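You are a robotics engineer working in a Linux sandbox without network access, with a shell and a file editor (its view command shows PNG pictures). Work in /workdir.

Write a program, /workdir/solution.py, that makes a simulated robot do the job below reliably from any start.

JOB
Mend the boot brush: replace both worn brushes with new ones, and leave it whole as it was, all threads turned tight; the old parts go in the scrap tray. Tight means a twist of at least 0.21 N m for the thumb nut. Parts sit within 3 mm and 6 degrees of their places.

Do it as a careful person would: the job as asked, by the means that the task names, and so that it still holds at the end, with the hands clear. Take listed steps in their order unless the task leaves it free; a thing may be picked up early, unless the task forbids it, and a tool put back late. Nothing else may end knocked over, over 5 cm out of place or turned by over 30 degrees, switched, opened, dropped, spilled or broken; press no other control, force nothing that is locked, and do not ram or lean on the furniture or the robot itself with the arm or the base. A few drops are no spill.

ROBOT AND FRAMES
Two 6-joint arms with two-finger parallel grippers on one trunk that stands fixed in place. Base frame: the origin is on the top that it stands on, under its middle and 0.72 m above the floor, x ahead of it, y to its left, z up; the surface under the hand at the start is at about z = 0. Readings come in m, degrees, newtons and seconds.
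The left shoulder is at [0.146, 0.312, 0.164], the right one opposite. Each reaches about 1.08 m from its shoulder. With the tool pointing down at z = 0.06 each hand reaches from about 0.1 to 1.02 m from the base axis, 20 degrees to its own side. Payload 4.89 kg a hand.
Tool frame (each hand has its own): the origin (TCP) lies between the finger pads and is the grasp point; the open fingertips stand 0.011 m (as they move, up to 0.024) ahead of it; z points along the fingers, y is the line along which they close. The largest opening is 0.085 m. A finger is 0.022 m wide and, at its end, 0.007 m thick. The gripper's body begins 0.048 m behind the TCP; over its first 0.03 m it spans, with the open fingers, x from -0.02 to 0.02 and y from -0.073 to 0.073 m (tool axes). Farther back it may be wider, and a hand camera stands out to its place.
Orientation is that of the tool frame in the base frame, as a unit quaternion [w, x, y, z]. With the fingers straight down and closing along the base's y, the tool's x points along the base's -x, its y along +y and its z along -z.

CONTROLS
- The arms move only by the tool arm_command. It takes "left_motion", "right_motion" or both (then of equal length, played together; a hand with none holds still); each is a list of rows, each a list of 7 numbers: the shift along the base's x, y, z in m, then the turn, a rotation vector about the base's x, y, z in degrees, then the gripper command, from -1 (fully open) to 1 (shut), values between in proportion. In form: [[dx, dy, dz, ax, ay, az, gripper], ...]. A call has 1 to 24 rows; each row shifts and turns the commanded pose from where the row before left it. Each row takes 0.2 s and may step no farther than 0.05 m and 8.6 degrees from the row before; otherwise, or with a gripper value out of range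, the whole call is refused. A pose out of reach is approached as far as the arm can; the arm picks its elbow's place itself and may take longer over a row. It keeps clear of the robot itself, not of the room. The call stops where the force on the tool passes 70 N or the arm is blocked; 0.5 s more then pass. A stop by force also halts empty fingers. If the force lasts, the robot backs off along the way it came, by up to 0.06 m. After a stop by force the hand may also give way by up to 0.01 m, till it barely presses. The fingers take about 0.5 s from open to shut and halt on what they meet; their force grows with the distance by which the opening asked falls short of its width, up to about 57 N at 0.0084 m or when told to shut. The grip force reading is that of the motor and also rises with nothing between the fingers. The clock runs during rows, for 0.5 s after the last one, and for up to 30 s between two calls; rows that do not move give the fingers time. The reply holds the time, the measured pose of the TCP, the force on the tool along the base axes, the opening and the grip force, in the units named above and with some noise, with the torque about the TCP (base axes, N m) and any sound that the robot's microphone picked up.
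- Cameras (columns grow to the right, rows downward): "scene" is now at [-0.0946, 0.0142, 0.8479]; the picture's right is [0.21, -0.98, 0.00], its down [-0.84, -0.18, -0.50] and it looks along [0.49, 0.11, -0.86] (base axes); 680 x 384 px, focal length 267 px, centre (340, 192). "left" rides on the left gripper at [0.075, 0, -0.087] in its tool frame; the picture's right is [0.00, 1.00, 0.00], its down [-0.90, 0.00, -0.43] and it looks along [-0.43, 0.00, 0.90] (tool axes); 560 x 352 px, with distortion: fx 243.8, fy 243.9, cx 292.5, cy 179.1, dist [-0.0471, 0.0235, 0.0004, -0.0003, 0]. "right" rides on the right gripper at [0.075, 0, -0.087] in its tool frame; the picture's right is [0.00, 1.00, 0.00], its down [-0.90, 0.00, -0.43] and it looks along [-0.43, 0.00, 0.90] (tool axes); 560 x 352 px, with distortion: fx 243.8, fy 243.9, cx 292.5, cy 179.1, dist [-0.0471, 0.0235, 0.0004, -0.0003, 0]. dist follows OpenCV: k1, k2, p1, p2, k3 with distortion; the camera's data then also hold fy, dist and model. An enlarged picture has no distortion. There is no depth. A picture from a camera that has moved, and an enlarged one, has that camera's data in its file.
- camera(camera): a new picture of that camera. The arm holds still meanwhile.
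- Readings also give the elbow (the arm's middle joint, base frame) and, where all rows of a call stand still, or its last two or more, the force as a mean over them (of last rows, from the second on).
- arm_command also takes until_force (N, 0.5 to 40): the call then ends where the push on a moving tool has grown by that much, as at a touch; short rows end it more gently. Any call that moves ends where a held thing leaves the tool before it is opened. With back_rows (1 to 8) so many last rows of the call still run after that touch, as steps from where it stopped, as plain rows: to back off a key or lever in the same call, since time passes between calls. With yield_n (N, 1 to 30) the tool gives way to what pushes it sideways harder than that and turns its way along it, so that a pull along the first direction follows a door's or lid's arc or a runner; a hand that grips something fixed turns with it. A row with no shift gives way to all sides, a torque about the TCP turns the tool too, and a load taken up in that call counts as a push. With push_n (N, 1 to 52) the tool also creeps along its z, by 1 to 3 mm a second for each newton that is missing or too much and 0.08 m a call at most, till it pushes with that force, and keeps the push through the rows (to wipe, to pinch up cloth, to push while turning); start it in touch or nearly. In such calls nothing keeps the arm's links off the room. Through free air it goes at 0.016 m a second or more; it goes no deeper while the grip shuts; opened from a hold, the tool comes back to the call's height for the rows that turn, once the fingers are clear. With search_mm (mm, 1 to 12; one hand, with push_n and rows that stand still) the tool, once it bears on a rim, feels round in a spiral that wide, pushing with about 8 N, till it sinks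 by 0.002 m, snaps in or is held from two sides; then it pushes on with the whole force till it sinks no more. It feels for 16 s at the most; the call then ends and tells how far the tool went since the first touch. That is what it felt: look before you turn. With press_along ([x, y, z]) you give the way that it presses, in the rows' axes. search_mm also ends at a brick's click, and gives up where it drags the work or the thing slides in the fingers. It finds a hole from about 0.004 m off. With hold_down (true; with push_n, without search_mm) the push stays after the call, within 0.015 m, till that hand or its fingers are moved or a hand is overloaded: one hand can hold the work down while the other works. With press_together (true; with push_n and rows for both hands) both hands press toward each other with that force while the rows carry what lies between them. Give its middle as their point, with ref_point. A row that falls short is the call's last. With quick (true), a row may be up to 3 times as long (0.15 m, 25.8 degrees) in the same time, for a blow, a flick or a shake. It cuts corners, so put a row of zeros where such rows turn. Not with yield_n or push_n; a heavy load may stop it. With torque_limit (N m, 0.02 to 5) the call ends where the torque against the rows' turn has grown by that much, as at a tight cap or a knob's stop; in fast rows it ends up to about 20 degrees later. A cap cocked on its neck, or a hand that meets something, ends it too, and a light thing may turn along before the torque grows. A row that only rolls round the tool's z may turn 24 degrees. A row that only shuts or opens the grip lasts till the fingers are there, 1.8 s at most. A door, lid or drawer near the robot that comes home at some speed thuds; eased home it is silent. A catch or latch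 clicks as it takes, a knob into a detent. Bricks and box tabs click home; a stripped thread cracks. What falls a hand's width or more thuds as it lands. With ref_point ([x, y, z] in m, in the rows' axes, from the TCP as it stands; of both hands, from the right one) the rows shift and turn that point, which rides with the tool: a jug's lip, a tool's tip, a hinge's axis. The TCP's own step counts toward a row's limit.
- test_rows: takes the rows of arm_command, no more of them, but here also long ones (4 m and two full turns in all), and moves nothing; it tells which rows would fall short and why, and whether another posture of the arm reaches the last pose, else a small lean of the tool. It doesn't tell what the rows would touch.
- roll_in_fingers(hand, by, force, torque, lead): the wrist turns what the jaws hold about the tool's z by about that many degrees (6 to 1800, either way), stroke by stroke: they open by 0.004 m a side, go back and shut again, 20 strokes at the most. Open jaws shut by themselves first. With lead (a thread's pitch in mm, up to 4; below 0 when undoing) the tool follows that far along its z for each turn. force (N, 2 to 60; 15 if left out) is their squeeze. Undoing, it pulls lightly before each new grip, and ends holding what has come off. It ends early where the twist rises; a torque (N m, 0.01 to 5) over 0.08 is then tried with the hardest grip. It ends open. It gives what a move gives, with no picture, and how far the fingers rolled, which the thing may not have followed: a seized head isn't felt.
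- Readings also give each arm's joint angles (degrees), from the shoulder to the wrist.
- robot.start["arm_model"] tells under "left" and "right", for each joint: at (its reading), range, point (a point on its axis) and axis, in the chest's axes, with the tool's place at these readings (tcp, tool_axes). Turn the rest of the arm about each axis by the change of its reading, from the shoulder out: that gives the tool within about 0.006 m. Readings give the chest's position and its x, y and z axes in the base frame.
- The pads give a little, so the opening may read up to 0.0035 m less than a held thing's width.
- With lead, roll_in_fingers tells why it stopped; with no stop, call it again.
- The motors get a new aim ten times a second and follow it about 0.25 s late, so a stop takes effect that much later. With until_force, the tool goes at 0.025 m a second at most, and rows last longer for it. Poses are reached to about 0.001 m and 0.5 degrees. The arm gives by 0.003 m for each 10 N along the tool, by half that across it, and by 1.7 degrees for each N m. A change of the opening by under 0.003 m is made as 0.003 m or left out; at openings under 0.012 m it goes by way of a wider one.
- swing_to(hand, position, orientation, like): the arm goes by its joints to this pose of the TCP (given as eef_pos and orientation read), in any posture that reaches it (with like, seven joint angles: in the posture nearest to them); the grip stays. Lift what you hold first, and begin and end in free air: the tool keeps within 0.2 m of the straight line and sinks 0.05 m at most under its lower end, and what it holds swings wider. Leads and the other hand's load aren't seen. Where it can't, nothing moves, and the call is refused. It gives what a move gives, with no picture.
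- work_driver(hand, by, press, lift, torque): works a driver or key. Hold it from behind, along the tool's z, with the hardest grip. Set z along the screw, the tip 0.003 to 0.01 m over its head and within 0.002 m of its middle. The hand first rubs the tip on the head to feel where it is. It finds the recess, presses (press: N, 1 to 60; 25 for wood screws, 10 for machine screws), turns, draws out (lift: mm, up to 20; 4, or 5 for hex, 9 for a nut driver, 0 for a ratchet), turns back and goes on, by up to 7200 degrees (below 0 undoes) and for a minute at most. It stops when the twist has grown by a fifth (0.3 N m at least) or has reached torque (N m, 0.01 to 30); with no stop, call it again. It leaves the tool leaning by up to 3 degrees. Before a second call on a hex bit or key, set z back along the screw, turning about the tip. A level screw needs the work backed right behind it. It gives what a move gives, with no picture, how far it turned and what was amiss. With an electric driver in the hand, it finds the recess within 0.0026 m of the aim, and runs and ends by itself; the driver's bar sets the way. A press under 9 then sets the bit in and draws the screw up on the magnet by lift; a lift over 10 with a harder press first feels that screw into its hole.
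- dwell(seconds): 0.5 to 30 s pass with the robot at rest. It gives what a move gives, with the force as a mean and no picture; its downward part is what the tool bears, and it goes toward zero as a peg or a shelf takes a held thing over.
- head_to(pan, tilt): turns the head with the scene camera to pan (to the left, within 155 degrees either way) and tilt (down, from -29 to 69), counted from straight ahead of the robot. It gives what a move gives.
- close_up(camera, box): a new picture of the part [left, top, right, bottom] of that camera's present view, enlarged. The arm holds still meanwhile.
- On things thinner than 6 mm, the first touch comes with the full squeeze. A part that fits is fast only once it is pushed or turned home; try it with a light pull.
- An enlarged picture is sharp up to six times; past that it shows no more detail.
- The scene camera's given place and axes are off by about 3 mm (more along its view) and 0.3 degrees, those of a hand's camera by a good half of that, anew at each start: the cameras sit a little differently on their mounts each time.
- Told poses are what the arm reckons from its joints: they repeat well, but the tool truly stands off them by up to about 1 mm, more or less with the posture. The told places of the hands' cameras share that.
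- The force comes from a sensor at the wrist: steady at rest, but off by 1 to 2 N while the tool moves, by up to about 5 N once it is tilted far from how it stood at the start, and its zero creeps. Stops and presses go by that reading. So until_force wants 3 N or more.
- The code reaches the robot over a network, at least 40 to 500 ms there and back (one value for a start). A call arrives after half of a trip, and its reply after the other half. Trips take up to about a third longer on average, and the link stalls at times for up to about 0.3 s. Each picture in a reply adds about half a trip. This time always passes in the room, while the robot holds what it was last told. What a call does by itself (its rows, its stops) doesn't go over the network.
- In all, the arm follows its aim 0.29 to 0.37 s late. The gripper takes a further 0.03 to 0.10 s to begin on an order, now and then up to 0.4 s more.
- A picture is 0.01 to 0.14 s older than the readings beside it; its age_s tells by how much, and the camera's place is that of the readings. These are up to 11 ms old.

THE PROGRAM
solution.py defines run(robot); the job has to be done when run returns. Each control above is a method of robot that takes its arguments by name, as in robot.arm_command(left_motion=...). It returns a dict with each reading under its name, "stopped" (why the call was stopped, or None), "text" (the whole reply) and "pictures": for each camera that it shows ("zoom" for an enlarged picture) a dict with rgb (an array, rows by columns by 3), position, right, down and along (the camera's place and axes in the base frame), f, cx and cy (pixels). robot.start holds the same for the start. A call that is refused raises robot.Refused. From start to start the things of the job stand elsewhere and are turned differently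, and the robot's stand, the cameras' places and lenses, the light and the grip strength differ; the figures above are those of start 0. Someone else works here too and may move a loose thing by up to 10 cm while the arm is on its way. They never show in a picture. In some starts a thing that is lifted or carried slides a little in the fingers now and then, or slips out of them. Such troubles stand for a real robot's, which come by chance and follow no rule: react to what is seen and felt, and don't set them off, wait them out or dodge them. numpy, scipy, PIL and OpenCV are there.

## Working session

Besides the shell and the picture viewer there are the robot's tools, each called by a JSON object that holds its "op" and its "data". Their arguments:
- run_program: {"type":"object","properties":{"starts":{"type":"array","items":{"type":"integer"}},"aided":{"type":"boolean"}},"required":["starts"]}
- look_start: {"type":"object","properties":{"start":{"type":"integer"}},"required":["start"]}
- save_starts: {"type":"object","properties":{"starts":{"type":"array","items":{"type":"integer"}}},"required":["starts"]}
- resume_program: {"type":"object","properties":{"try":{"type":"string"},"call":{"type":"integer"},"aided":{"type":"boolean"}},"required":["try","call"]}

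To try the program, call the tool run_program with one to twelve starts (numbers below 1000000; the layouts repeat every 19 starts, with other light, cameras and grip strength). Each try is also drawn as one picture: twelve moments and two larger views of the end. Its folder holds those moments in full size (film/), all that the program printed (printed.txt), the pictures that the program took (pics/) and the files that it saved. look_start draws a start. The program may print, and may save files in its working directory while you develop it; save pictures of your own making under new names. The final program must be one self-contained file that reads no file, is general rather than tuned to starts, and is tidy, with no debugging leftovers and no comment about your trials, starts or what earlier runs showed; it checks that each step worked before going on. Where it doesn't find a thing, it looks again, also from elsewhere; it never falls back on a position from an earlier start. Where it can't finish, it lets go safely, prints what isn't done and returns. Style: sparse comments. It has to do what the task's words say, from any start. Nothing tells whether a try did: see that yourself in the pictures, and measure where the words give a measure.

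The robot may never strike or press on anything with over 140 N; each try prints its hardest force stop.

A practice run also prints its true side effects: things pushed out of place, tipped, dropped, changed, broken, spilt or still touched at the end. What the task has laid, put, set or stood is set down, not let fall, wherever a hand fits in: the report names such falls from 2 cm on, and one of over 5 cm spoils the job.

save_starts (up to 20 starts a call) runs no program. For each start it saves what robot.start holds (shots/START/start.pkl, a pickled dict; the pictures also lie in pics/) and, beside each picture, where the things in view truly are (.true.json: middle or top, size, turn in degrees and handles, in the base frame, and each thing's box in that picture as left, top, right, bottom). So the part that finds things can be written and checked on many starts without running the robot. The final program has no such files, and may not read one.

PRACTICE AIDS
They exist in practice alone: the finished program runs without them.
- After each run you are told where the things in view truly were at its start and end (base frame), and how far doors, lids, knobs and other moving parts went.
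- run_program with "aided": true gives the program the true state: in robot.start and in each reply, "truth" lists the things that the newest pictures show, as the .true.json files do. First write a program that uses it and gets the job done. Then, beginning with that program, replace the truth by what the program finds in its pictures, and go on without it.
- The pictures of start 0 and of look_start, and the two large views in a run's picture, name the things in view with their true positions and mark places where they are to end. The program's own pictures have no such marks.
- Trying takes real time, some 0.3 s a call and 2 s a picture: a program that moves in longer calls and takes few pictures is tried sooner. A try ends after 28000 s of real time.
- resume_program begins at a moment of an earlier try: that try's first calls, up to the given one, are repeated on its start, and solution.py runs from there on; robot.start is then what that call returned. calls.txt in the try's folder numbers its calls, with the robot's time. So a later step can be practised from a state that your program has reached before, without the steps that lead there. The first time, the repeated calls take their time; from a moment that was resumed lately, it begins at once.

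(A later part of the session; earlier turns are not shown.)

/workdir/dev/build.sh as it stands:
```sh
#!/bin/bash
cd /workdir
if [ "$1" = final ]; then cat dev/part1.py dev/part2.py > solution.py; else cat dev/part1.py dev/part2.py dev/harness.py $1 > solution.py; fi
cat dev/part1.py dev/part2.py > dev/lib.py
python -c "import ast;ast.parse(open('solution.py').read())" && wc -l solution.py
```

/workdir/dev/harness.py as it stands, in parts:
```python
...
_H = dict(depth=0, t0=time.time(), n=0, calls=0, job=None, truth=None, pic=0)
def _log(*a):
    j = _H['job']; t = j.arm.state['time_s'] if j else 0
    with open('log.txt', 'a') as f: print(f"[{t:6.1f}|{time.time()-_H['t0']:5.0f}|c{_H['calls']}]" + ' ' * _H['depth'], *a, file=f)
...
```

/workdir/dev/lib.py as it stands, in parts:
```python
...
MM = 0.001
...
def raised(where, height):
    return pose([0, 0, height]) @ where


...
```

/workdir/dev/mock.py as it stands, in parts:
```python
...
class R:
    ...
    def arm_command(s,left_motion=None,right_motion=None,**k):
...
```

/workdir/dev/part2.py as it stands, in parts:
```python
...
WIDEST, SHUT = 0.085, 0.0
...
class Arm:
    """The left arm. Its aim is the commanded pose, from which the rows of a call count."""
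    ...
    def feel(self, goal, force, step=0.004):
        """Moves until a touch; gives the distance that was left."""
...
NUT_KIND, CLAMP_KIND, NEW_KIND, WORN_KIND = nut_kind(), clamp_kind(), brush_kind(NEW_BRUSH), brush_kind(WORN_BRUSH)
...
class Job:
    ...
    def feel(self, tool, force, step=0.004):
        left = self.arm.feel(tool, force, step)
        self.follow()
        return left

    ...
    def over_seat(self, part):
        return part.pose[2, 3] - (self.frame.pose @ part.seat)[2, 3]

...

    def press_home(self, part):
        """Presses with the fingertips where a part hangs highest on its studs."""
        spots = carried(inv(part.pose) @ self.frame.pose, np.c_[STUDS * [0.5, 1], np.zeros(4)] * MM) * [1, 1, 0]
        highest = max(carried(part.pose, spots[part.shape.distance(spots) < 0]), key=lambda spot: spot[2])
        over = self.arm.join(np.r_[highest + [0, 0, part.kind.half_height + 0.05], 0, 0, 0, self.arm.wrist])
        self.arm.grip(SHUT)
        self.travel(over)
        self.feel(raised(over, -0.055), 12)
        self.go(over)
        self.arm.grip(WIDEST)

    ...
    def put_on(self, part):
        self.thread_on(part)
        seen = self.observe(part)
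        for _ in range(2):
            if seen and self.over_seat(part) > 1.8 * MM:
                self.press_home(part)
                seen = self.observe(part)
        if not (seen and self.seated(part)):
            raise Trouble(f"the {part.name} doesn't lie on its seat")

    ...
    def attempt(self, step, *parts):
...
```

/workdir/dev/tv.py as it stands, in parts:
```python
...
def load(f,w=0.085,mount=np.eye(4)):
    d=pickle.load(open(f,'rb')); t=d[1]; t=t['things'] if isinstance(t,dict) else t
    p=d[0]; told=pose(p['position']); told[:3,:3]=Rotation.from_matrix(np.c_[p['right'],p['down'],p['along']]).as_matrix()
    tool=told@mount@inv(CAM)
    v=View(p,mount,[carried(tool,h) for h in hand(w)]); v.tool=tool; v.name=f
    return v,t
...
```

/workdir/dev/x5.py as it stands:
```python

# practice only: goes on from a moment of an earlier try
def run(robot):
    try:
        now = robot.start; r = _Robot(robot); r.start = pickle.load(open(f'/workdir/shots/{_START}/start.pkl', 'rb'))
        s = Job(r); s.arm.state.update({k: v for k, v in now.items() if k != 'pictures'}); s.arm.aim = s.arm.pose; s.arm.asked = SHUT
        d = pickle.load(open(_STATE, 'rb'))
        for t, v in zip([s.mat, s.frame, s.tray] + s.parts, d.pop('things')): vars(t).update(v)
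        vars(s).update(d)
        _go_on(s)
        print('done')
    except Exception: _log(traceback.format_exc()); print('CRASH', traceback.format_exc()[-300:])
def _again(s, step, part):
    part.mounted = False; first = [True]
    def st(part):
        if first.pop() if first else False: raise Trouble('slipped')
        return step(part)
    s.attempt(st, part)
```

```bash
cd /workdir && grep -v ' test \|  > \| travel ' runs/024_start32/log.txt | awk '/take_hold worn/{c++} c>=1&&k++<60' | grep -v 'FIT.*val 0\.[0-6]' | sed "s/, /,/g; s/  */ /g; s/|[ 0-9]*|/|/; s/\[ /[/g; s/ \]/]/g" | cut -c1-150 | head -50; grep -n "DROP clamp" -A2 runs/018_start35/log.txt | cut -c1-160; sed -n 630,633p runs/018_start35/calls.txt
```

```text
[752.4|c72] take_hold worn brush#1 .
[752.4|c72] approach worn brush#1 . 32.1
[756.1|c75] observe worn brush#1
[756.1|c76] FIT58 v[26] worn brush [370.4 6.8 36.2][89.8 -0.6 176.6] val 0.89 e 0.66 l 0.46 b 0.14 err [0.4 -0.2 -0.8] yaw 104.0 tilt 90
[762.5|c79] lift worn brush#1
[764.0|c80] set_aside
[764.0|c80] free_spot
[764.0|c84] set_down [376.4 -6.4 38.][32. 0. -180.]
[764.0|c84] bring [376.4 -6.4 38.][32. 0. -180.] 0.03 0.0025
[768.6|c87] check_hold
[768.6|c88] FIT60 v[27] worn brush [380.3 -1.2 88.5][26.2 -5. -168.4] val 0.73 e 0.33 l 0.79 b 0.39 err [3.3 6.8 0.5] yaw -91.0 tilt 148
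[770.2|c89] check_hold
[774.1|c91] release
[776.2|c93] search worn brush#1
[784.2|c100] identify worn brush#1 . [371.3 -6.4 70.] .
[784.2|c100] FIT63 v[29,30] worn brush [376.7 -25.8 25.7][-0.2 -0.2 179.2] val 1.25 e 0.84 l 0.82 b 0.19 err [-0.3 -0.8 -0.3] yaw -91.0 tilt 180
[784.2|c100] FIT65 v[29,30] worn brush [381.6 -11.5 29.6][-89.3 1.3 -0.8] val 0.75 e 0.53 l 0.44 b 0.12 err [4.6 13.5 3.6] yaw -91.0 tilt 180
[784.2|c100] FIT66 v[29,30] worn brush [376.7 -25.8 25.8][-0.3 -0.3 179.2] val 1.25 e 0.83 l 0.82 b 0.19 err [-0.3 -0.8 -0.2] yaw -91.0 tilt 180
[784.2|c100] FIT67 v[29,30] worn brush [399.6 -41.7 35.9][64.5 0.3 179.2]v val 0.72 e 0.41 l 0.63 b 0.18 err [22.6 -16.7 9.9] yaw -91.0 tilt 180
[784.2|c100] FIT68 v[29,30] worn brush [380. -11.1 31.][-88.9 1.2 -0.8] val 0.73 e 0.51 l 0.45 b 0.10 err [3. 13.9 5.] yaw -91.0 tilt 180
[800.2|c106] identify worn brush#1 . [376.7 -25.8 25.7] .
[800.2|c106] FIT69 v[29,30,31,32] worn brush [376.7 -25.9 25.8][0.2 -0.1 179.2] val 1.29 e 0.84 l 0.90 b 0.21 err [-0.3 -0.9 -0.2] yaw -91.0 tilt 180
[800.2|c106] FIT72 v[29,30,31,32] worn brush [376.7 -25.9 25.8][0.2 -0.1 179.3] val 1.29 e 0.84 l 0.90 b 0.21 err [-0.3 -0.9 -0.2] yaw -91.0 tilt 180
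[800.2|c106] FIT73 v[29,30,31,32] worn brush [372.8 -41.6 36.3][66.7 0.1 179.2] val 0.78 e 0.47 l 0.63 b 0.14 err [-4.2 -16.6 10.3] yaw -91.0 tilt 180
[800.2|c106] take_hold worn brush#1 .
[800.2|c106] approach worn brush#1 . 25.3
[817.1|c109] observe worn brush#1
[817.1|c110] FIT75 v[33] worn brush [376.9 -55.5 25.8][0.4 -0.4 179.1] val 1.35 e 0.87 l 0.97 b 0.25 err [-0.1 -0.5 -0.2] yaw -91.0 tilt 180
[819.9|c111] observe worn brush#1
[819.9|c112] FIT76 v[34] worn brush [376.8 -55.6 25.5][-0.1 -0.3 179.1] val 1.41 e 0.92 l 0.97 b 0.25 err [-0.2 -0.6 -0.5] yaw -91.0 tilt 180
[826.8|c115] lift worn brush#1
[828.2|c116] set_down [370.5 -307. 30.][0. 0. 180.]
[828.2|c116] bring [370.5 -307. 30.][0. 0. 180.] 0.03 0.0025
[831.2|c118] check_hold
[831.2|c119] FIT77 v[35] worn brush [371. -307.6 79.8][-0. 0.7 179.7] val 1.36 e 0.89 l 0.94 b 0.26 err [-0. -0.6 -0.2] yaw -90.0 tilt 179
[832.6|c120] check_hold
[832.6|c121] FIT78 v[36] worn brush [370.1 -306.7 60.5][0.4 -0.4 -179.9] val 1.36 e 0.90 l 0.92 b 0.26 err [0.1 -0.7 -0.5] yaw -90.0 tilt 179
[836.2|c122] release
[838.4|c124] observe worn brush#1
[838.4|c125] FIT79 v[37] worn brush [370.2 -307. 29.9][0.6 -0.2 -179.7] val 1.26 e 0.79 l 0.95 b 0.28 err [0.2 0. -0.1] yaw -90.0 tilt 180
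[846.8|c132] FIT80 v[38,39] tray [371.1 -269.4 9.][0. 0. 0.] val 1.00 e 0.60 l 0.82 b 0.44 
[846.8|c132] scrap worn brush#2
[846.8|c132] fetch worn brush#2 .
[846.8|c132] take_hold worn brush#2 .
[846.8|c132] approach worn brush#2 . 39.2
[854.2|c136] observe worn brush#2
[854.2|c137] FIT81 v[40] worn brush [369.2 291.9 73.6][-0.1 -0.2 -179.9] val 1.27 e 0.81 l 0.93 b 0.21 err [-0.8 -0.1 -0.4] yaw -90.0 tilt 0
[859.7|c140] lift worn brush#2
[863.8|c141] set_down [371. -232.4 30.][0. 0. -180.]
[863.8|c141] bring [371. -232.4 30.][0. 0. -180.] 0.03 0.0025
1090:[1143.9| 2324|c631]      DROP clamp row 4 of 7
1091-[1143.9| 2330|c632]        > 14  [ 415.7 -129.2  158.6][  0.3   0.2 179.7]v j -135.1 F [-0.3, -0.8, 0.8] M [0.1, -0.02, 0.03] w 0.0 35.6 
1092-[1148.2| 2330|c632]      !! Trouble('the clamp slipped out of the fingers')
630 1142.8 s arm_command
631 1143.9 s arm_command
632 1148.2 s arm_command
633 1149.3 s arm_command
```

```bash
cd /workdir && cat > /tmp/r35.py <<'P'
_START, _STATE = 35, '/workdir/runs/018_start35/v/state0622.pkl'
def _go_on(s):
    _again(s, s.take_off, s.clamp); s.attempt(s.put_on, s.clamp)
P
dev/build.sh "dev/x5.py /tmp/r35.py"
```

```text
1437 solution.py
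```

{"op": "resume_program", "data": {"try": "018_start35", "call": 632, "aided": true}}

```text
start 35: the program ran to its end; ended at 1373 s after 241 calls; force stops 0; side effects: none; picture: runs/025_start35/film.png
truly, at the start (base frame, m): boot brush frame middle [0.37, 0.21, 0.063], turned -90.0 degrees; new brush middle [0.327, 0.577, 0.025], turned -130.0 degrees; new brush middle [0.481, 0.413, 0.026], turned -70.0 degrees; clamp frame middle [0.377, 0.21, 0.097], turned -90.0 degrees; thumb nut middle [0.312, 0.306, 0.111], turned -90.0 degrees; thumb nut middle [0.428, 0.306, 0.111], turned -90.0 degrees; thumb nut middle [0.312, 0.114, 0.111], turned -90.0 degrees; thumb nut middle [0.428, 0.114, 0.111], turned -90.0 degrees; worn brush middle [0.37, 0.292, 0.074], turned -90.0 degrees; worn brush middle [0.37, 0.128, 0.074], turned 90.0 degrees; scrub scrap top [0.37, -0.27, 0.013], turned -90.0 degrees; repair work board middle [0.37, 0.095, 0.005], turned -90.0 degrees; boot brush leaflet middle [0.65, 0.095, 0.133], turned -90.0 degrees; scrap tray middle [0.37, -0.27, 0.022], turned -90.0 degrees
truly, at the end (base frame, m): boot brush frame middle [0.369, 0.216, 0.063], turned -90.0 degrees; new brush middle [0.327, 0.577, 0.025], turned -131.0 degrees; new brush middle [0.48, 0.413, 0.026], turned -70.0 degrees; clamp frame middle [0.375, 0.216, 0.097], turned -90.0 degrees; thumb nut middle [0.26, 0.027, 0.017], turned 180.0 degrees; thumb nut middle [0.26, -0.033, 0.017], turned 150.0 degrees; thumb nut middle [0.259, -0.148, 0.017], turned -1.0 degrees; thumb nut middle [0.259, -0.088, 0.017], turned -60.0 degrees; worn brush middle [0.369, 0.298, 0.074], turned -90.0 degrees; worn brush middle [0.368, 0.133, 0.074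], turned 90.0 degrees; scrub scrap top [0.37, -0.27, 0.013], turned -90.0 degrees; repair work board middle [0.37, 0.095, 0.005], turned -90.0 degrees; boot brush leaflet middle [0.65, 0.095, 0.133], turned -90.0 degrees
Trying again: slipped.
Trying again: the clamp slipped out of the fingers.
done
```

```bash
cd /workdir && grep -v ' test ' runs/025_start35/log.txt | grep -A3 'lift clamp\|!!\|set_down' | sed "s/ F \[/ F[/; s/, /,/g; s/  */ /g; s/|[ 0-9]*|/|/; s/\[ /[/g; s/ \]/]/g; s/'until_force': /uf/" | cut -c1-170 | head -50; grep 'FIT.*clamp' runs/025_start35/log.txt | sed "s/, /,/g; s/  */ /g; s/|[ 0-9]*|/|/; s/\[ /[/g; s/ \]/]/g" | grep -v 'val 0\.[0-5]' | cut -c1-160
```

```text
[1228.9|c94] lift clamp#0
[1228.9|c95] > 4 {uf9} [479.2 28.3 73.8][-0.4 22.8 -91.2]v j -51.7 F[-1.0,-0.3,1.4] M [-0.07,-0.1,-0.06] w 0.0 35.0 ['stopped in row 4 (left hand): the held thing left th
[1230.8|c95] !! Trouble('the clamp slipped out of the fingers')
[1230.8|c95] let_go
[1230.8|c95] release
[1230.8|c96] > 1 [479.2 28.3 73.7][-0.4 22.8 -91.2]v j -51.7 F[-1.1,-0.2,1.4] M [-0.08,-0.11,-0.07] w 0.0099 0.0 
--
[1303.9|c188] lift clamp#0
[1303.9|c189] > 4 {uf9} [478.7 32.7 73.8][-0.2 23.1 -92.]v j -52.6 F[-1.0,-0.6,-0.7] M [-0.09,-0.23,-0.04] w 0.0141 44.1 
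[1305.4|c189] set_aside
[1305.4|c189] free_spot
[1305.4|c189] set_down [393.7 -33. 15.][0. 0. -0.]
[1305.4|c189] bring [393.7 -33. 15.][0. 0. -0.] 0.03 0.0025
[1305.4|c189] travel [486.2 -73.3 84.2][0.1 -0.1 -90.1]v
[1305.4|c190] > 2 [479. 32.6 144.2][-0.4 23.1 -92.1]v j -52.7 F[-1.3,-1.4,-1.0] M [0.01,-0.26,-0.08] w 0.0141 43.6 
--
[1332.1|c207] lift clamp#0
[1332.1|c208] > 4 {uf9} [417.7 -128. 48.][0.3 0.2 -180.]v j -135.0 F[-0.2,-0.6,-1.9] M [-0.14,-0.02,0.0] w 0.0281 44.1 
[1333.6|c208] sight_studs [366.9 213.5 97.][0. 0. -0.2]
[1333.6|c208] sight_stud [424.6 117.3 116.] [389.3 117.1 115.2][0.1 0.1 179.6]v
[1174.0|c15] FIT4 v[3,4] clamp frame [386.4 72.9 56.9][23.1 0.3 -1.2] val 1.30 e 0.82 l 0.96 b 0.34 err [-1.6 -1.3 -1.1] yaw -91.0 tilt 23
[1186.5|c21] FIT6 v[3,4,5,6] clamp frame [386.3 73.4 58.][23.2 0.4 -1.2] val 1.27 e 0.81 l 0.93 b 0.33 err [-1.7 -0.7 -0.] yaw -91.0 tilt 23
[1219.7|c65] FIT13 v[13] clamp frame [387.2 74.7 57.2][22.8 0.2 -1.2] val 1.23 e 0.74 l 0.98 b 0.44 err [-0.8 0.6 -0.8] yaw -91.0 tilt 23
[1250.6|c109] FIT17 v[16,17] clamp frame [387.5 79.1 58.][23.2 0.3 -1.9] val 1.22 e 0.81 l 0.83 b 0.35 err [-1.6 -1.1 -0.1] yaw -92.0 tilt 23
[1260.2|c115] FIT19 v[16,17,18,19] clamp frame [387.7 79.3 57.7][23.2 0.3 -1.8] val 1.23 e 0.80 l 0.86 b 0.33 err [-1.3 -1. -0.3] yaw -92.0 tilt 23
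[1294.7|c159] FIT26 v[26] clamp frame [388.3 80. 57.7][23.2 0.2 -1.8] val 1.22 e 0.75 l 0.94 b 0.44 err [-0.7 -0.2 -0.4] yaw -92.0 tilt 23
[1309.1|c193] FIT27 v[27] clamp frame [394.2 -33.6 63.8][-0.2 0.3 -0.3] val 0.83 e 0.50 l 0.67 b 0.43 err [-0.8 -0.6 -1.2] yaw -90.0 tilt 0
[1310.4|c195] FIT28 v[28] clamp frame [393.2 -33.8 45.2][0. -0. 0.] val 0.84 e 0.50 l 0.69 b 0.40 err [-0.8 -0.8 -0.8] yaw -90.0 tilt 0
[1316.4|c199] FIT29 v[29] clamp frame [393.5 -32.8 13.9][-0.2 0.4 0.1] val 1.10 e 0.76 l 0.68 b 0.48 err [-1.5 -0.8 -1.2] yaw -90.0 tilt 0
[1324.6|c204] FIT30 v[30] clamp frame [394.3 -32.3 14.5][-0.1 -0.2 0.2] val 1.29 e 0.89 l 0.80 b 0.39 err [-0.7 -0.2 -0.5] yaw -90.0 tilt 0
[1342.2|c216] FIT33 v[33] clamp frame [368.8 214.9 149.][0. 0.2 -0.3] val 1.08 e 0.65 l 0.85 b 0.43 err [-0.2 -0.2 -0.] yaw -90.0 tilt 0
[1343.6|c218] FIT34 v[34] clamp frame [367.7 215.7 129.2][0. 0.2 -0.3] val 1.10 e 0.67 l 0.86 b 0.44 err [-0.3 -0.3 0.2] yaw -90.0 tilt 0
[1344.9|c220] FIT35 v[35] clamp frame [368.3 215.5 128.3][-0.2 -0.5 0.2] val 1.10 e 0.67 l 0.85 b 0.45 err [0.3 -0.5 -0.7] yaw -90.0 tilt 0
[1346.3|c222] FIT36 v[36] clamp frame [369.1 214.5 129.9][0.3 0.4 -0.3] val 1.09 e 0.67 l 0.84 b 0.45 err [0.1 -0.6 -0.1] yaw -90.0 tilt 1
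[1357.7|c229] FIT37 v[37] clamp frame [367.7 215.9 103.1][3.4 -0.2 -0.] val 1.18 e 0.84 l 0.70 b 0.39 err [-0.3 -0.1 -0.9] yaw -90.0 tilt 3
[1366.3|c236] FIT38 v[38] clamp frame [367.4 215.8 103.6][3.4 -0. -0.1] val 1.13 e 0.83 l 0.59 b 0.41 err [-0.6 -0.2 -0.4] yaw -90.0 tilt 3
[1373.0|c241] FIT39 v[39] clamp frame [368. 216.1 96.8][-0.2 -0. -0.3] val 1.16 e 0.83 l 0.65 b 0.44 err [-0. 0.1 -0.2] yaw -90.0 tilt 0
```

```bash
cd /workdir && grep -v ' test ' runs/025_start35/log.txt | awk '/FIT36/{on=1} on' | sed "s/ F \[/ F[/; s/, /,/g; s/  */ /g; s/|[ 0-9]*|/|/; s/\[ /[/g; s/ \]/]/g; s/'until_force': /uf/; s/stopped in row/stop/; s/(left hand): the force on the tool changed.*/ touch/" | cut -c1-170; for r in runs/01[1-8]_start*; do [ -f $r/log.txt ] && echo -n "${r#runs/}:$(grep -c 'press_home clamp' $r/log.txt)/$(grep -c 'thread_on clamp' $r/log.txt),$(grep -c 'press_home new' $r/log.txt) "; done
```

```text
[1346.3|c222] FIT36 v[36] clamp frame [369.1 214.5 129.9][0.3 0.4 -0.3] val 1.09 e 0.67 l 0.84 b 0.45 err [0.1 -0.6 -0.1] yaw -90.0 tilt 1
[1346.3|c223] > 1 [389.7 119. 146.5][0.1 0.3 -179.8]v j -154.8 F[0.6,-0.3,-1.2] M [-0.15,0.09,0.02] w 0.0281 43.9 
[1347.6|c224] > 9 {uf5} [389.5 119.9 137.5][-0.2 0.3 179.7]v j -155.2 F[0.3,-0.9,-1.1] M [-0.12,-0.06,-0.1] w 0.0281 43.8 ["stop 9  touch
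[1350.7|c225] > 13 {uf5} [390. 119.3 122.3][-0.9 0.5 -179.9]v j -154.5 F[1.1,-0.9,1.3] M [0.26,0.03,-0.05] w 0.0281 43.7 ["stop 11  touch
[1353.4|c226] > 6 {uf10} [390. 119.8 116.1][-1. 0.3 -179.9]v j -154.5 F[0.2,-0.5,2.8] M [0.49,0.33,0.09] w 0.0281 44.1 ["stop 6  touch
[1355.5|c226] release
[1355.5|c227] > 1 [389.8 120.1 115.8][0.3 0.3 -180.]v j -155.3 F[0.2,-0.5,0.9] M [0.07,0.06,0.01] w 0.0384 0.0 
[1356.6|c228] > 2 [389.7 120. 161.2][0.3 0.3 -180.]v j -155.3 F[-0.4,-0.1,0.1] M [0.02,-0.05,-0.01] w 0.0384 0.1 
[1357.7|c228] observe clamp#0
[1357.7|c229] FIT37 v[37] clamp frame [367.7 215.9 103.1][3.4 -0.2 -0.] val 1.18 e 0.84 l 0.70 b 0.39 err [-0.3 -0.1 -0.9] yaw -90.0 tilt 3
[1357.7|c229] press_home clamp#0
[1357.7|c230] > 1 [389.8 120. 160.8][0.3 0.3 -180.]v j -155.3 F[-0.4,-0.3,-0.1] M [0.04,-0.06,-0.01] w 0.0 35.2 
[1359.2|c230] travel [397. 305.3 164.5][0. 0. -152.]v
[1359.2|c231] > 1 [389.7 120. 163.7][0.3 0.3 -180.]v j -155.3 F[0.5,-0.7,0.0] M [0.09,0.09,0.0] w 0.0 35.8 
[1360.1|c232] > 5 [396.8 305.1 163.8][0.3 -0.1 -151.9]v j -155.4 F[0.4,-0.4,0.0] M [0.06,0.04,0.0] w 0.0 35.4 
[1361.8|c233] > 14 {uf12} [397. 304.7 139.][0. 0.1 -152.]v j -155.2 F[0.5,-0.7,2.5] M [0.09,0.0,0.02] w 0.0 35.0 ["stop 9  touch
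[1364.1|c234] > 1 [397. 304.9 164.7][0.1 0.1 -152.]v j -155.2 F[0.0,-1.0,0.9] M [0.16,0.02,-0.01] w 0.0 35.2 
[1365.0|c235] > 1 [397. 304.9 164.5][0.1 0.1 -152.]v j -155.3 F[0.1,-0.8,1.1] M [0.13,0.03,-0.01] w 0.0851 0.0 
[1366.3|c235] observe clamp#0
[1366.3|c236] FIT38 v[38] clamp frame [367.4 215.8 103.6][3.4 -0. -0.1] val 1.13 e 0.83 l 0.59 b 0.41 err [-0.6 -0.2 -0.4] yaw -90.0 tilt 3
[1366.3|c236] press_home clamp#0
[1366.3|c237] > 1 [397. 304.9 164.5][0.1 0.1 -152.]v j -155.3 F[0.2,-0.8,1.0] M [0.14,0.05,-0.01] w 0.0 35.0 
[1368.2|c237] travel [397.3 305.4 164.8][0. -0. -152.]v
[1368.2|c238] > 14 {uf12} [397.1 304.9 138.8][0.1 0.1 -152.]v j -155.3 F[0.4,-0.1,1.6] M [0.02,0.07,-0.01] w 0.0 35.2 ["stop 9  touch
[1370.6|c239] > 1 [397.3 305.7 165.2][0.1 0.1 -152.]v j -155.4 F[0.1,-0.5,0.0] M [0.08,0.02,0.01] w 0.0 35.3 
[1371.5|c240] > 1 [397.2 305.9 165.2][0.1 0.1 -152.]v j -155.4 F[0.6,-1.5,0.3] M [0.22,0.08,0.01] w 0.0851 0.1 
[1373.0|c240] observe clamp#0
[1373.0|c241] FIT39 v[39] clamp frame [368. 216.1 96.8][-0.2 -0. -0.3] val 1.16 e 0.83 l 0.65 b 0.44 err [-0. 0.1 -0.2] yaw -90.0 tilt 0
011_start0:0/0,0 011_start13:0/0,0 011_start16:0/0,0 011_start5:0/0,0 012_start0:0/0,0 012_start13:0/0,0 012_start16:0/0,0 012_start5:0/0,0 014_start0:0/1,0 014_start13:0/1,0 014_start16:0/1,0 014_start5:0/1,0 015_start20:0/1,0 015_start21:0/1,0 015_start22:0/1,0 015_start23:0/0,0 016_start24:0/0,0 016_start25:0/0,0 016_start26:0/0,0 016_start27:0/0,0 018_start32:0/0,0 018_start33:0/2,0 018_start34:0/2,0 018_start35:0/0,0 
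```

```bash
cd /workdir && python - <<'P'
p=open('dev/part2.py').read()
def rep(a,b):
    global p
    assert p.count(a)==1,a
    p=p.replace(a,b)
rep("def press_home(self, part):","def press_home(self, part, force):")
rep("self.feel(raised(over, -0.055), 12)","self.feel(raised(over, -0.055), force)")
rep('''        for _ in range(2):
            if seen and self.over_seat(part) > 1.8 * MM:
                self.press_home(part)''','''        for force in (15, 25):
            if seen and self.over_seat(part) > 1.8 * MM:
                self.press_home(part, force)''')
open('dev/part2.py','w').write(p)
P
cat > dev/x6.py <<'P'

# practice only: lets go of the load once in a step, soon after it is lifted or just before it is put on
_D = dict(armed=False, left=None, rng=None, late=False, lifted=0)
_at2 = Job.attempt
def _attempt2(s, step, *parts):
    if _D['rng'] is None: _D['rng'] = np.random.default_rng(int(s.lens['rgb'].sum()))
    r = _D['rng']
    _D['armed'] = bool(parts) and step.__name__ != 'tighten' and r.random() < (0.9 if parts[0].kind is not NUT_KIND else 0.5)
    _D['late'] = step.__name__ in ('put_on', 'screw_on', 'scrap') and r.random() < 0.5
    _D['left'] = int(r.integers(0, 2)) if _D['late'] else int(r.integers(3, 12)); _D['near'] = False
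    return _at2(s, step, *parts)
Job.attempt = _attempt2
_br = Job.bring
def _bring2(s, *a):
    _D['near'] = True
    return _br(s, *a)
Job.bring = _bring2
_ch = Job.check_hold
def _check2(s):
    _D['checked'] = _D['near']
    return _ch(s)
Job.check_hold = _check2
_pl = Arm.play
def _play2(s, rows, **guard):
    j = _H['job']
    if not j.load: _D['checked'] = False
    if _D['armed'] and j.load and (not _D['late'] or _D.get('checked')):
        if _D['left'] < len(rows):
            k = _D['left']; _D['armed'] = False; _log('DROP', j.load.name, 'late' if _D['late'] else 'early', 'row', k, 'of', len(rows))
            g = 1 - 2 * min(WIDEST, s.opening + 0.012) / WIDEST
            rows = list(rows)[:k + 1] + [np.zeros(6)] * 7
            rows = [[*map(float, r), g if k <= i < k + 4 else 1] for i, r in enumerate(rows)]
            for first in range(0, len(rows), 24): s.state.update(s.robot.arm_command(left_motion=rows[first:first + 24]))
            s.aim = s.pose
            if s.opening > 0.008: _log('!! (caught again)')
            return s.opening > 0.008 and False
        _D['left'] -= len(rows)
    return _pl(s, rows, **guard)
Arm.play = _play2
P
dev/build.sh dev/x6.py; sed -n 1,60p dev/mock.py | head -70
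```

```text
1455 solution.py
import sys,pickle,os,json,time; sys.path.insert(0,'/workdir'); sys.dont_write_bytecode=True
os.makedirs('/tmp/mock',exist_ok=True); os.chdir('/tmp/mock'); open('log.txt','w')
import solution as S
from solution import *
st=int(sys.argv[1])
start=pickle.load(open(f'/workdir/shots/{st}/start.pkl','rb'))
tj=json.load(open(f'/workdir/shots/{st}/pics/000_scene.true.json'))['things']
news=[pose(x['centre'],yaw=x['yaw']+90+180*(st%2)) for x in tj if x['name']=='new brush']
while len(news)<2: news.append(pose([.37,.55,.026],yaw=170))
class Refused(Exception): pass
class R:
    Refused=Refused
    def __init__(s):
        s.start=start; s.T=placed(start['left_eef_pos'],Rotation.from_quat(np.roll(start['left_orientation'],-1))); s.w=.085; s.t=0; s.j=start['left_joint angles'][-1]; s.turns=0
    def out(s,stopped=None):
        return {'time_s':s.t,'left_eef_pos':s.T[:3,3].round(4).tolist(),'left_orientation':np.roll(Rotation.from_matrix(s.T[:3,:3]).as_quat(),1).round(3).tolist(),'left_opening':round(s.w,4),'left_grip_force':40*(s.w>getattr(s,'ask',1)+.001),'left_force':[0,0,0],'left_moment':[0,0,.45],'left_joint angles':[round(s.j,1)],'stopped':stopped,'text':stopped or ''}
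    def test_rows(s,**k): return {'text':''}
    def dwell(s,seconds): return s.out()
    def arm_command(s,left_motion=None,right_motion=None,**k):
        job=S._H['job']
        for r in left_motion or right_motion:
            assert norm(r[:3])<=.05 and (norm(r[3:6])<=8.6 or (norm(r[3:6])<24 and norm(r[:3])==0)) and -1<=r[6]<=1,r
        assert len(left_motion or right_motion)<=24
        s.t+=1
        for r in left_motion or []:
            s.t+=.2
            s.T=placed(s.T[:3,3]+r[:3],Rotation.from_rotvec(r[3:6],degrees=True)*Rotation.from_matrix(s.T[:3,:3]))
            j=job.arm.split(s.T)[6]; assert abs(j-s.j)<60 and abs(j)<174,(j,s.j); s.j=j
            w=s.ask=(1-r[6])/2*.085
            near=[p for p in job.parts if p.pose is not None and p.shape.distance(carried(inv(p.pose)@s.T,[0,0,.018]))<.004]
            if job.load: near=[job.load]
            s.w=max([w]+[p.kind.grasps[0][1] for p in near[:1]])
            if k.get('torque_limit')==BEARING and norm(r[3:6])>0: return s.out('torque')
            if k.get('torque_limit')==.1:
                s.turns+=norm(r[3:6])
                if s.turns>6*360: s.turns=0; return s.out('torque')
        if 'until_force' in k and job.load and left_motion[0][2]<-.00125:
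            s.T[2,3]+=.003; return s.out('touch')
        return s.out()
class V: id=0; truth=None; masks=[]
V.without=lambda s,h:s
Job.view=lambda s,*a,**k:V()
class F:
    n=0
    def __init__(s,shape,views,guess,limits,seeds=0,pivot=None,clearance=None):
        s.pose=guess.copy(); s.value=s.edge=s.breadth=1
        if shape is NUT and abs(guess[2,3]-.115)<2e-4: s.pose[2,3]=.111
        if limits[1]>115:
            if shape is BOARD: s.pose=pose([.37,.095,.009])
            elif shape is TRAY: s.pose=pose([.37,-.27,.009])
            elif shape is NEW_BRUSH: s.pose=news[F.n%2]; F.n+=1
            else: s.pose=pose([.37,.21,.009])
S.Fit=F; S.camera_mount=lambda *a:pose(); S.camera_drift=lambda *a:np.zeros(3)
t=time.time(); r=R(); run(r); print(st,'sim',r.t,'cpu',time.time()-t,'calls',S._H['calls'])
```

{"op": "run_program", "data": {"starts": [40,41,42,43], "aided": true}}

```text
start 40: the program ran to its end; ended at 2659 s after 1412 calls; force stops 0; side effects: scrub nut was dropped, not set down; scrub nut was dropped, not set down; scrub nut was dropped, not set down; scrub brush was dropped, not set down; picture: runs/026_start40/film.png
truly, at the start (base frame, m): boot brush frame middle [0.37, 0.21, 0.063], turned -90.0 degrees; new brush middle [0.294, 0.546, 0.026], turned -95.0 degrees; new brush middle [0.448, 0.559, 0.026], turned -167.0 degrees; clamp frame middle [0.377, 0.21, 0.097], turned -90.0 degrees; thumb nut middle [0.312, 0.306, 0.111], turned -90.0 degrees; thumb nut middle [0.428, 0.306, 0.111], turned -90.0 degrees; thumb nut middle [0.312, 0.114, 0.111], turned -90.0 degrees; thumb nut middle [0.428, 0.114, 0.111], turned -90.0 degrees; worn brush middle [0.37, 0.292, 0.074], turned -90.0 degrees; worn brush middle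 [0.37, 0.128, 0.074], turned 90.0 degrees; scrub scrap top [0.37, -0.27, 0.013], turned -90.0 degrees; boot brush leaflet middle [0.65, 0.095, 0.133], turned -90.0 degrees; repair work board middle [0.37, 0.095, 0.005], turned -90.0 degrees; scrap tray middle [0.37, -0.27, 0.022], turned -90.0 degrees
truly, at the end (base frame, m): boot brush frame middle [0.369, 0.209, 0.063], turned -90.0 degrees; new brush middle [0.369, 0.292, 0.074], turned -90.0 degrees; new brush middle [0.37, 0.128, 0.074], turned 90.0 degrees; clamp frame middle [0.377, 0.209, 0.097], turned -90.0 degrees; thumb nut middle [0.311, 0.305, 0.111], turned -147.0 degrees; thumb nut middle [0.427, 0.306, 0.111], turned -175.0 degrees; thumb nut middle [0.311, 0.113, 0.111], turned 4.0 degrees; thumb nut middle [0.427, 0.114, 0.111], turned -59.0 degrees; worn brush middle [0.368, -0.232, 0.03], turned -90.0 degrees; worn brush middle [0.368, -0.307, 0.03], turned 90.0 degrees; scrub scrap top [0.37, -0.271, 0.013], turned -90.0 degrees; guest towel middle [0.518, 0.99, 0.143], its own corners [[0.304, 1.148, 0.143], [0.301, 0.847, 0.143], [0.724, 0.839, 0.143], [0.727, 1.139, 0.143]], 100% lying open
truly, parts that move: folding table key drawer slides from 0 (shut) to 456 (open) mm: 0 at the start, 0 to 0 on the way, 0 at the end
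Trying again: the thumb nut slipped out of the fingers.
Trying again: the thumb nut slipped out of the fingers.
Trying again: the clamp slipped out of the fingers.
Trying again: the clamp isn't where it was.
Trying again: the worn brush slipped out of the fingers.
Trying again: the worn brush slipped out of the fingers.
Trying again: the new brush slipped out of the fingers.
Trying again: the new brush slipped out of the fingers.
Trying again: the clamp slipped out of the fingers.
Trying again: the thumb nut slipped out of the fingers.
Trying again: the thumb nut slipped out of the fingers.
Trying again: the thumb nut slipped out of the fingers.
The boot brush is mended.

start 41: the program ran to its end; ended at 1135 s after 488 calls; force stops 0; side effects: none; picture: runs/026_start41/film.png
truly, at the start (base frame, m): boot brush frame middle [0.37, 0.21, 0.063], turned -90.0 degrees; new brush middle [0.364, 0.591, 0.024], turned 36.0 degrees; new brush middle [0.49, 0.431, 0.026], turned 73.0 degrees; clamp frame middle [0.377, 0.21, 0.097], turned -90.0 degrees; thumb nut middle [0.312, 0.306, 0.111], turned -90.0 degrees; thumb nut middle [0.428, 0.306, 0.111], turned -90.0 degrees; thumb nut middle [0.312, 0.114, 0.111], turned -90.0 degrees; thumb nut middle [0.428, 0.114, 0.111], turned -90.0 degrees; worn brush middle [0.37, 0.292, 0.074], turned -90.0 degrees; worn brush middle [0.37, 0.128, 0.074], turned 90.0 degrees; scrub scrap top [0.37, -0.27, 0.013], turned -90.0 degrees; boot brush leaflet middle [0.65, 0.095, 0.133], turned -90.0 degrees; entrance door lever middle [0.767, -0.241, 0.36], turned to -0.0 degrees (shut 0.0, open 35.0); repair work board middle [0.37, 0.095, 0.005], turned -90.0 degrees; scrap tray middle [0.37,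 -0.27, 0.022], turned -90.0 degrees; welcome tray middle [0.64, -0.335, 0.014], turned 0.0 degrees
truly, at the end (base frame, m): boot brush frame middle [0.37, 0.21, 0.063], turned -90.0 degrees; new brush middle [0.364, 0.591, 0.024], turned 36.0 degrees; new brush middle [0.49, 0.431, 0.026], turned 73.0 degrees; clamp frame middle [0.377, 0.21, 0.097], turned -90.0 degrees; thumb nut middle [0.255, 0.152, 0.024], turned 15.0 degrees; thumb nut middle [0.258, -0.019, 0.017], turned 142.0 degrees; thumb nut middle [0.259, -0.139, 0.017], turned 0.0 degrees; thumb nut middle [0.259, -0.079, 0.017], turned -30.0 degrees; worn brush middle [0.37, 0.292, 0.074], turned -90.0 degrees; worn brush middle [0.37, 0.127, 0.074], turned 90.0 degrees; scrub scrap top [0.37, -0.27, 0.013], turned -90.0 degrees; repair work board middle [0.37, 0.095, 0.005], turned -90.0 degrees; boot brush leaflet middle [0.65, 0.095, 0.133], turned -90.0 degrees
truly, parts that move: entrance door lever turns from 0 (shut) to 35 (open) degrees: -0 at the start, -0 to -0 on the way, -0 at the end; folding table key drawer slides from 0 (shut) to 456 (open) mm: 0 at the start, 0 to 0 on the way, 0 at the end
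Trying again: the thumb nut slipped out of the fingers.
Trying again: the thumb nut slipped out of the fingers.
Trying again: the thumb nut slipped out of the fingers.
Trying again: there is no room to take the thumb nut.
Trying again: there is no room to take the thumb nut.
Trying again: there is no room to take the thumb nut.
Giving up: there is no room to take the thumb nut. Not done: take off the thumb nuts, take off the clamp, scrap the worn brushes, fit the new brushes, put the clamp back, screw on the thumb nuts, tighten the thumb nuts, look the work over.

start 42: the program ran to its end; ended at 2437 s after 1304 calls; force stops 0; side effects: scrub nut was dropped, not set down; scrub nut was dropped, not set down; scrub brush was dropped, not set down; scrub nut was dropped, not set down; scrub brush was dropped, not set down; picture: runs/026_start42/film.png
truly, at the start (base frame, m): boot brush frame middle [0.37, 0.21, 0.063], turned -90.0 degrees; new brush middle [0.331, 0.57, 0.026], turned -174.0 degrees; new brush middle [0.37, 0.418, 0.026], turned -90.0 degrees; clamp frame middle [0.377, 0.21, 0.097], turned -90.0 degrees; thumb nut middle [0.312, 0.306, 0.111], turned -90.0 degrees; thumb nut middle [0.428, 0.306, 0.111], turned -90.0 degrees; thumb nut middle [0.312, 0.114, 0.111], turned -90.0 degrees; thumb nut middle [0.428, 0.114, 0.111], turned -90.0 degrees; worn brush middle [0.37, 0.292, 0.074], turned -90.0 degrees; worn brush middle [0.37, 0.128, 0.074], turned 90.0 degrees; scrub scrap top [0.37, -0.27, 0.013], turned -90.0 degrees; repair work board middle [0.37, 0.095, 0.005], turned -90.0 degrees; boot brush leaflet middle [0.65, 0.095, 0.133], turned -90.0 degrees
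truly, at the end (base frame, m): boot brush frame middle [0.369, 0.202, 0.063], turned -90.0 degrees; new brush middle [0.37, 0.12, 0.074], turned 90.0 degrees; new brush middle [0.369, 0.284, 0.074], turned -90.0 degrees; clamp frame middle [0.377, 0.202, 0.097], turned -90.0 degrees; thumb nut middle [0.311, 0.298, 0.111], turned 124.0 degrees; thumb nut middle [0.427, 0.298, 0.111], turned 7.0 degrees; thumb nut middle [0.311, 0.106, 0.111], turned 6.0 degrees; thumb nut middle [0.427, 0.106, 0.111], turned -27.0 degrees; worn brush middle [0.367, -0.233, 0.03], turned -90.0 degrees; worn brush middle [0.368, -0.309, 0.03], turned 91.0 degrees; scrub scrap top [0.37, -0.27, 0.013], turned -90.0 degrees; hall light switch middle [0.837, 0.73, 0.43], turned to 16.0 degrees (shut 0.0, open 16.0)
truly, parts that move: folding table key drawer slides from 0 (shut) to 456 (open) mm: 0 at the start, 0 to 0 on the way, 0 at the end; hall light switch turns from 0 (shut) to 16 (open) degrees: 16 at the start, 16 to 16 on the way, 16 at the end
Trying again: the thumb nut slipped out of the fingers.
Trying again: the thumb nut slipped out of the fingers.
Trying again: the clamp slipped out of the fingers.
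Trying again: the worn brush slipped out of the fingers.
Trying again: the worn brush is stuck.
Trying again: the new brush slipped out of the fingers.
Trying again: the new brush slipped out of the fingers.
Trying again: the clamp slipped out of the fingers.
Trying again: the thumb nut slipped out of the fingers.
Trying again: the thumb nut slipped out of the fingers.
Trying again: the thumb nut slipped out of the fingers.
The boot brush is mended.

start 43: the program ran to its end; ended at 2931 s after 1603 calls; force stops 0; side effects: none; picture: runs/026_start43/film.png
truly, at the start (base frame, m): boot brush frame middle [0.37, 0.21, 0.063], turned -90.0 degrees; new brush middle [0.298, 0.528, 0.026], turned -85.0 degrees; new brush middle [0.37, 0.418, 0.026], turned -90.0 degrees; clamp frame middle [0.377, 0.21, 0.097], turned -90.0 degrees; thumb nut middle [0.312, 0.306, 0.111], turned -90.0 degrees; thumb nut middle [0.428, 0.306, 0.111], turned -90.0 degrees; thumb nut middle [0.312, 0.114, 0.111], turned -90.0 degrees; thumb nut middle [0.428, 0.114, 0.111], turned -90.0 degrees; worn brush middle [0.37, 0.292, 0.074], turned -90.0 degrees; worn brush middle [0.37, 0.128, 0.074], turned 90.0 degrees; scrub scrap top [0.37, -0.27, 0.013], turned -90.0 degrees; repair work board middle [0.37, 0.095, 0.005], turned -90.0 degrees; boot brush leaflet middle [0.653, 0.106, 0.133], turned -91.0 degrees; scrap tray middle [0.37, -0.27, 0.022], turned -90.0 degrees
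truly, at the end (base frame, m): boot brush frame middle [0.369, 0.21, 0.063], turned -90.0 degrees; new brush middle [0.37, 0.292, 0.074], turned -90.0 degrees; new brush middle [0.369, 0.127, 0.074], turned 90.0 degrees; clamp frame middle [0.377, 0.211, 0.097], turned -90.0 degrees; thumb nut middle [0.312, 0.306, 0.111], turned 3.0 degrees; thumb nut middle [0.428, 0.306, 0.111], turned 3.0 degrees; thumb nut middle [0.311, 0.114, 0.111], turned -24.0 degrees; thumb nut middle [0.427, 0.114, 0.111], turned -60.0 degrees; worn brush middle [0.369, -0.232, 0.03], turned -89.0 degrees; worn brush middle [0.371, -0.307, 0.03], turned 90.0 degrees; scrub scrap top [0.371, -0.27, 0.013], turned -90.0 degrees; guest towel middle [0.518, 0.99, 0.143], its own corners [[0.304, 1.148, 0.143], [0.301, 0.847, 0.143], [0.724, 0.839, 0.143], [0.727, 1.139, 0.143]], 100% lying open
truly, parts that move: folding table key drawer slides from 0 (shut) to 456 (open) mm: 0 at the start, 0 to 0 on the way, 0 at the end
Trying again: the thumb nut slipped out of the fingers.
Trying again: the thumb nut isn't where it was.
Trying again: the thumb nut slipped out of the fingers.
Trying again: the thumb nut slipped out of the fingers.
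Trying again: the thumb nut slipped out of the fingers.
Trying again: the thumb nut slipped out of the fingers.
Trying again: the worn brush slipped out of the fingers.
Trying again: the new brush slipped out of the fingers.
Trying again: the clamp slipped out of the fingers.
Trying again: the thumb nut slipped out of the fingers.
Trying again: the thumb nut slipped out of the fingers.
Trying again: the thumb nut slipped out of the fingers.
The boot brush is mended.
```

```bash
cd /workdir && dev/sl 026_start41 | tail -22 | cut -c1-150; for s in 40 42 43; do grep -v ' test ' runs/026_start$s/log.txt | awk '/ tighten thumb/{printf "\n"; on=1} on&&/FIT.*thumb nut/{printf "%s ", $(NF-2)} /look_over/{on=0}'; done
```

```text
    FIT85 v[43, 44] nut [330.7 4.3 17.8][-5.3 -7.4 -137.9] val 1.05 e 0.68 l 0.75 b 0.49 err [-2.3 -0.7 0.8] yaw -21.0 tilt 0 [1.03, 0.96, 0.8, 1.05, 
    FIT88 v[45, 46] nut [332.1 4.8 16.7][-0.2 0.1 68.2] val 0.89 e 0.58 l 0.63 b 0.39 err [-0.9 -0.2 -0.3] yaw -21.0 tilt 0 [0.89, 0.75, 0.63, 0.89, 0
    FIT98 v[47, 48] nut [332.2 5.2 19. ][-0.4 2.7 4.9]v val 0.92 e 0.60 l 0.63 b 0.45 err [-0.8 0.2 2. ] yaw -21.0 tilt 0 [0.52, 0.53, 0.48, -0.06, 0.
    FIT100 v[49, 50] nut [332.3 4.9 16.8][-0.1 -0.1 158.3] val 0.97 e 0.69 l 0.57 b 0.41 err [-0.7 -0.1 -0.2] yaw -21.0 tilt 0 [0.97, 0.81, 0.63, 0.97
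[ 807.7|c304] DROP thumb nut early row 6 of 10
[ 812.2|c305] !! Trouble('the thumb nut slipped out of the fingers')
[ 859.5|c328] search thumb nut#8
    FIT125 v[67, 68] nut [256.5 151.7 22.2][7.8 48.5 -178.2] val 1.01 e 0.60 l 0.81 b 0.32 err [1.5 -0.3 -1.8] yaw 15.0 tilt 136 [0.74, 0.72, 0.88, 1.
    FIT131 v[69, 70] nut [257.1 151.7 21.5][34.8 27.2 -132.4] val 0.94 e 0.58 l 0.71 b 0.37 err [2.1 -0.3 -2.5] yaw 15.0 tilt 136 [0.59, 0.5, 0.68, 0.
[ 883.4|c352] !! Trouble('there is no room to take the thumb nut')
[ 937.6|c373] search thumb nut#8
    FIT144 v[78, 79] nut [256. 151.6 21.2][46.4 16. -114.1] val 0.97 e 0.60 l 0.74 b 0.32 err [1. -0.4 -2.8] yaw 15.0 tilt 136 [0.69, 0.7, 0.88, 0.97,
    FIT150 v[80, 81] nut [257.1 151.6 20.5][16. 40.3 -164.8] val 0.92 e 0.55 l 0.73 b 0.36 err [2.1 -0.4 -3.5] yaw 15.0 tilt 136 [0.57, 0.59, 0.68, 0.
[ 961.6|c397] !! Trouble('there is no room to take the thumb nut')
[1017.8|c418] search thumb nut#8
    FIT163 v[89, 90] nut [256. 151.6 21.4][-46.4 -16.5 66.2] val 1.05 e 0.62 l 0.87 b 0.30 err [1. -0.4 -2.6] yaw 15.0 tilt 136 [0.71, 0.69, 0.85, 1.0
    FIT169 v[91, 92] nut [257.2 151.7 21.4][-41.8 12. 94.3] val 0.94 e 0.59 l 0.69 b 0.36 err [2.2 -0.3 -2.6] yaw 15.0 tilt 136 [0.57, 0.51, 0.7, 0.94
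[1041.8|c442] !! Trouble('there is no room to take the thumb nut')
[1095.9|c463] search thumb nut#8
    FIT184 v[100, 101] nut [256.5 152.2 22.4][5.2 48.3 176.1] val 0.99 e 0.61 l 0.76 b 0.33 err [1.5 0.2 -1.6] yaw 15.0 tilt 136 [0.71, 0.7, 0.87, 0.9
    FIT188 v[102, 103] nut [257.4 151.7 21.8][-15.8 -40.8 14.5] val 0.98 e 0.62 l 0.72 b 0.37 err [2.4 -0.3 -2.2] yaw 15.0 tilt 136 [0.58, 0.52, 0.68,
[1119.3|c487] !! Trouble('there is no room to take the thumb nut')

62.0 18.0 14.0 14.0 14.0 14.0 11.0 11.0 4.0 
-123.0 -163.0 -165.0 -165.0 -165.0 -165.0 -170.0 -170.0 -175.0 
-8.0 -46.0 -50.0 -50.0 -55.0 -55.0 -59.0 
-99.0 -138.0 -146.0 -146.0 -146.0 -146.0 -146.0 -146.0 -147.0 
58.0 19.0 16.0 16.0 16.0 16.0 12.0 12.0 6.0 
64.0 21.0 17.0 17.0 17.0 17.0 13.0 13.0 7.0 
27.0 -16.0 -16.0 -16.0 -20.0 -20.0 -26.0 -26.0 -27.0 
178.0 136.0 131.0 131.0 127.0 127.0 125.0 125.0 124.0 
18.0 -12.0 -12.0 -12.0 -16.0 -16.0 -24.0 
49.0 17.0 14.0 14.0 13.0 13.0 10.0 10.0 3.0 
-13.0 -48.0 -52.0 -52.0 -57.0 -57.0 -60.0 
57.0 13.0 12.0 12.0 11.0 11.0 7.0 7.0 3.0 
```

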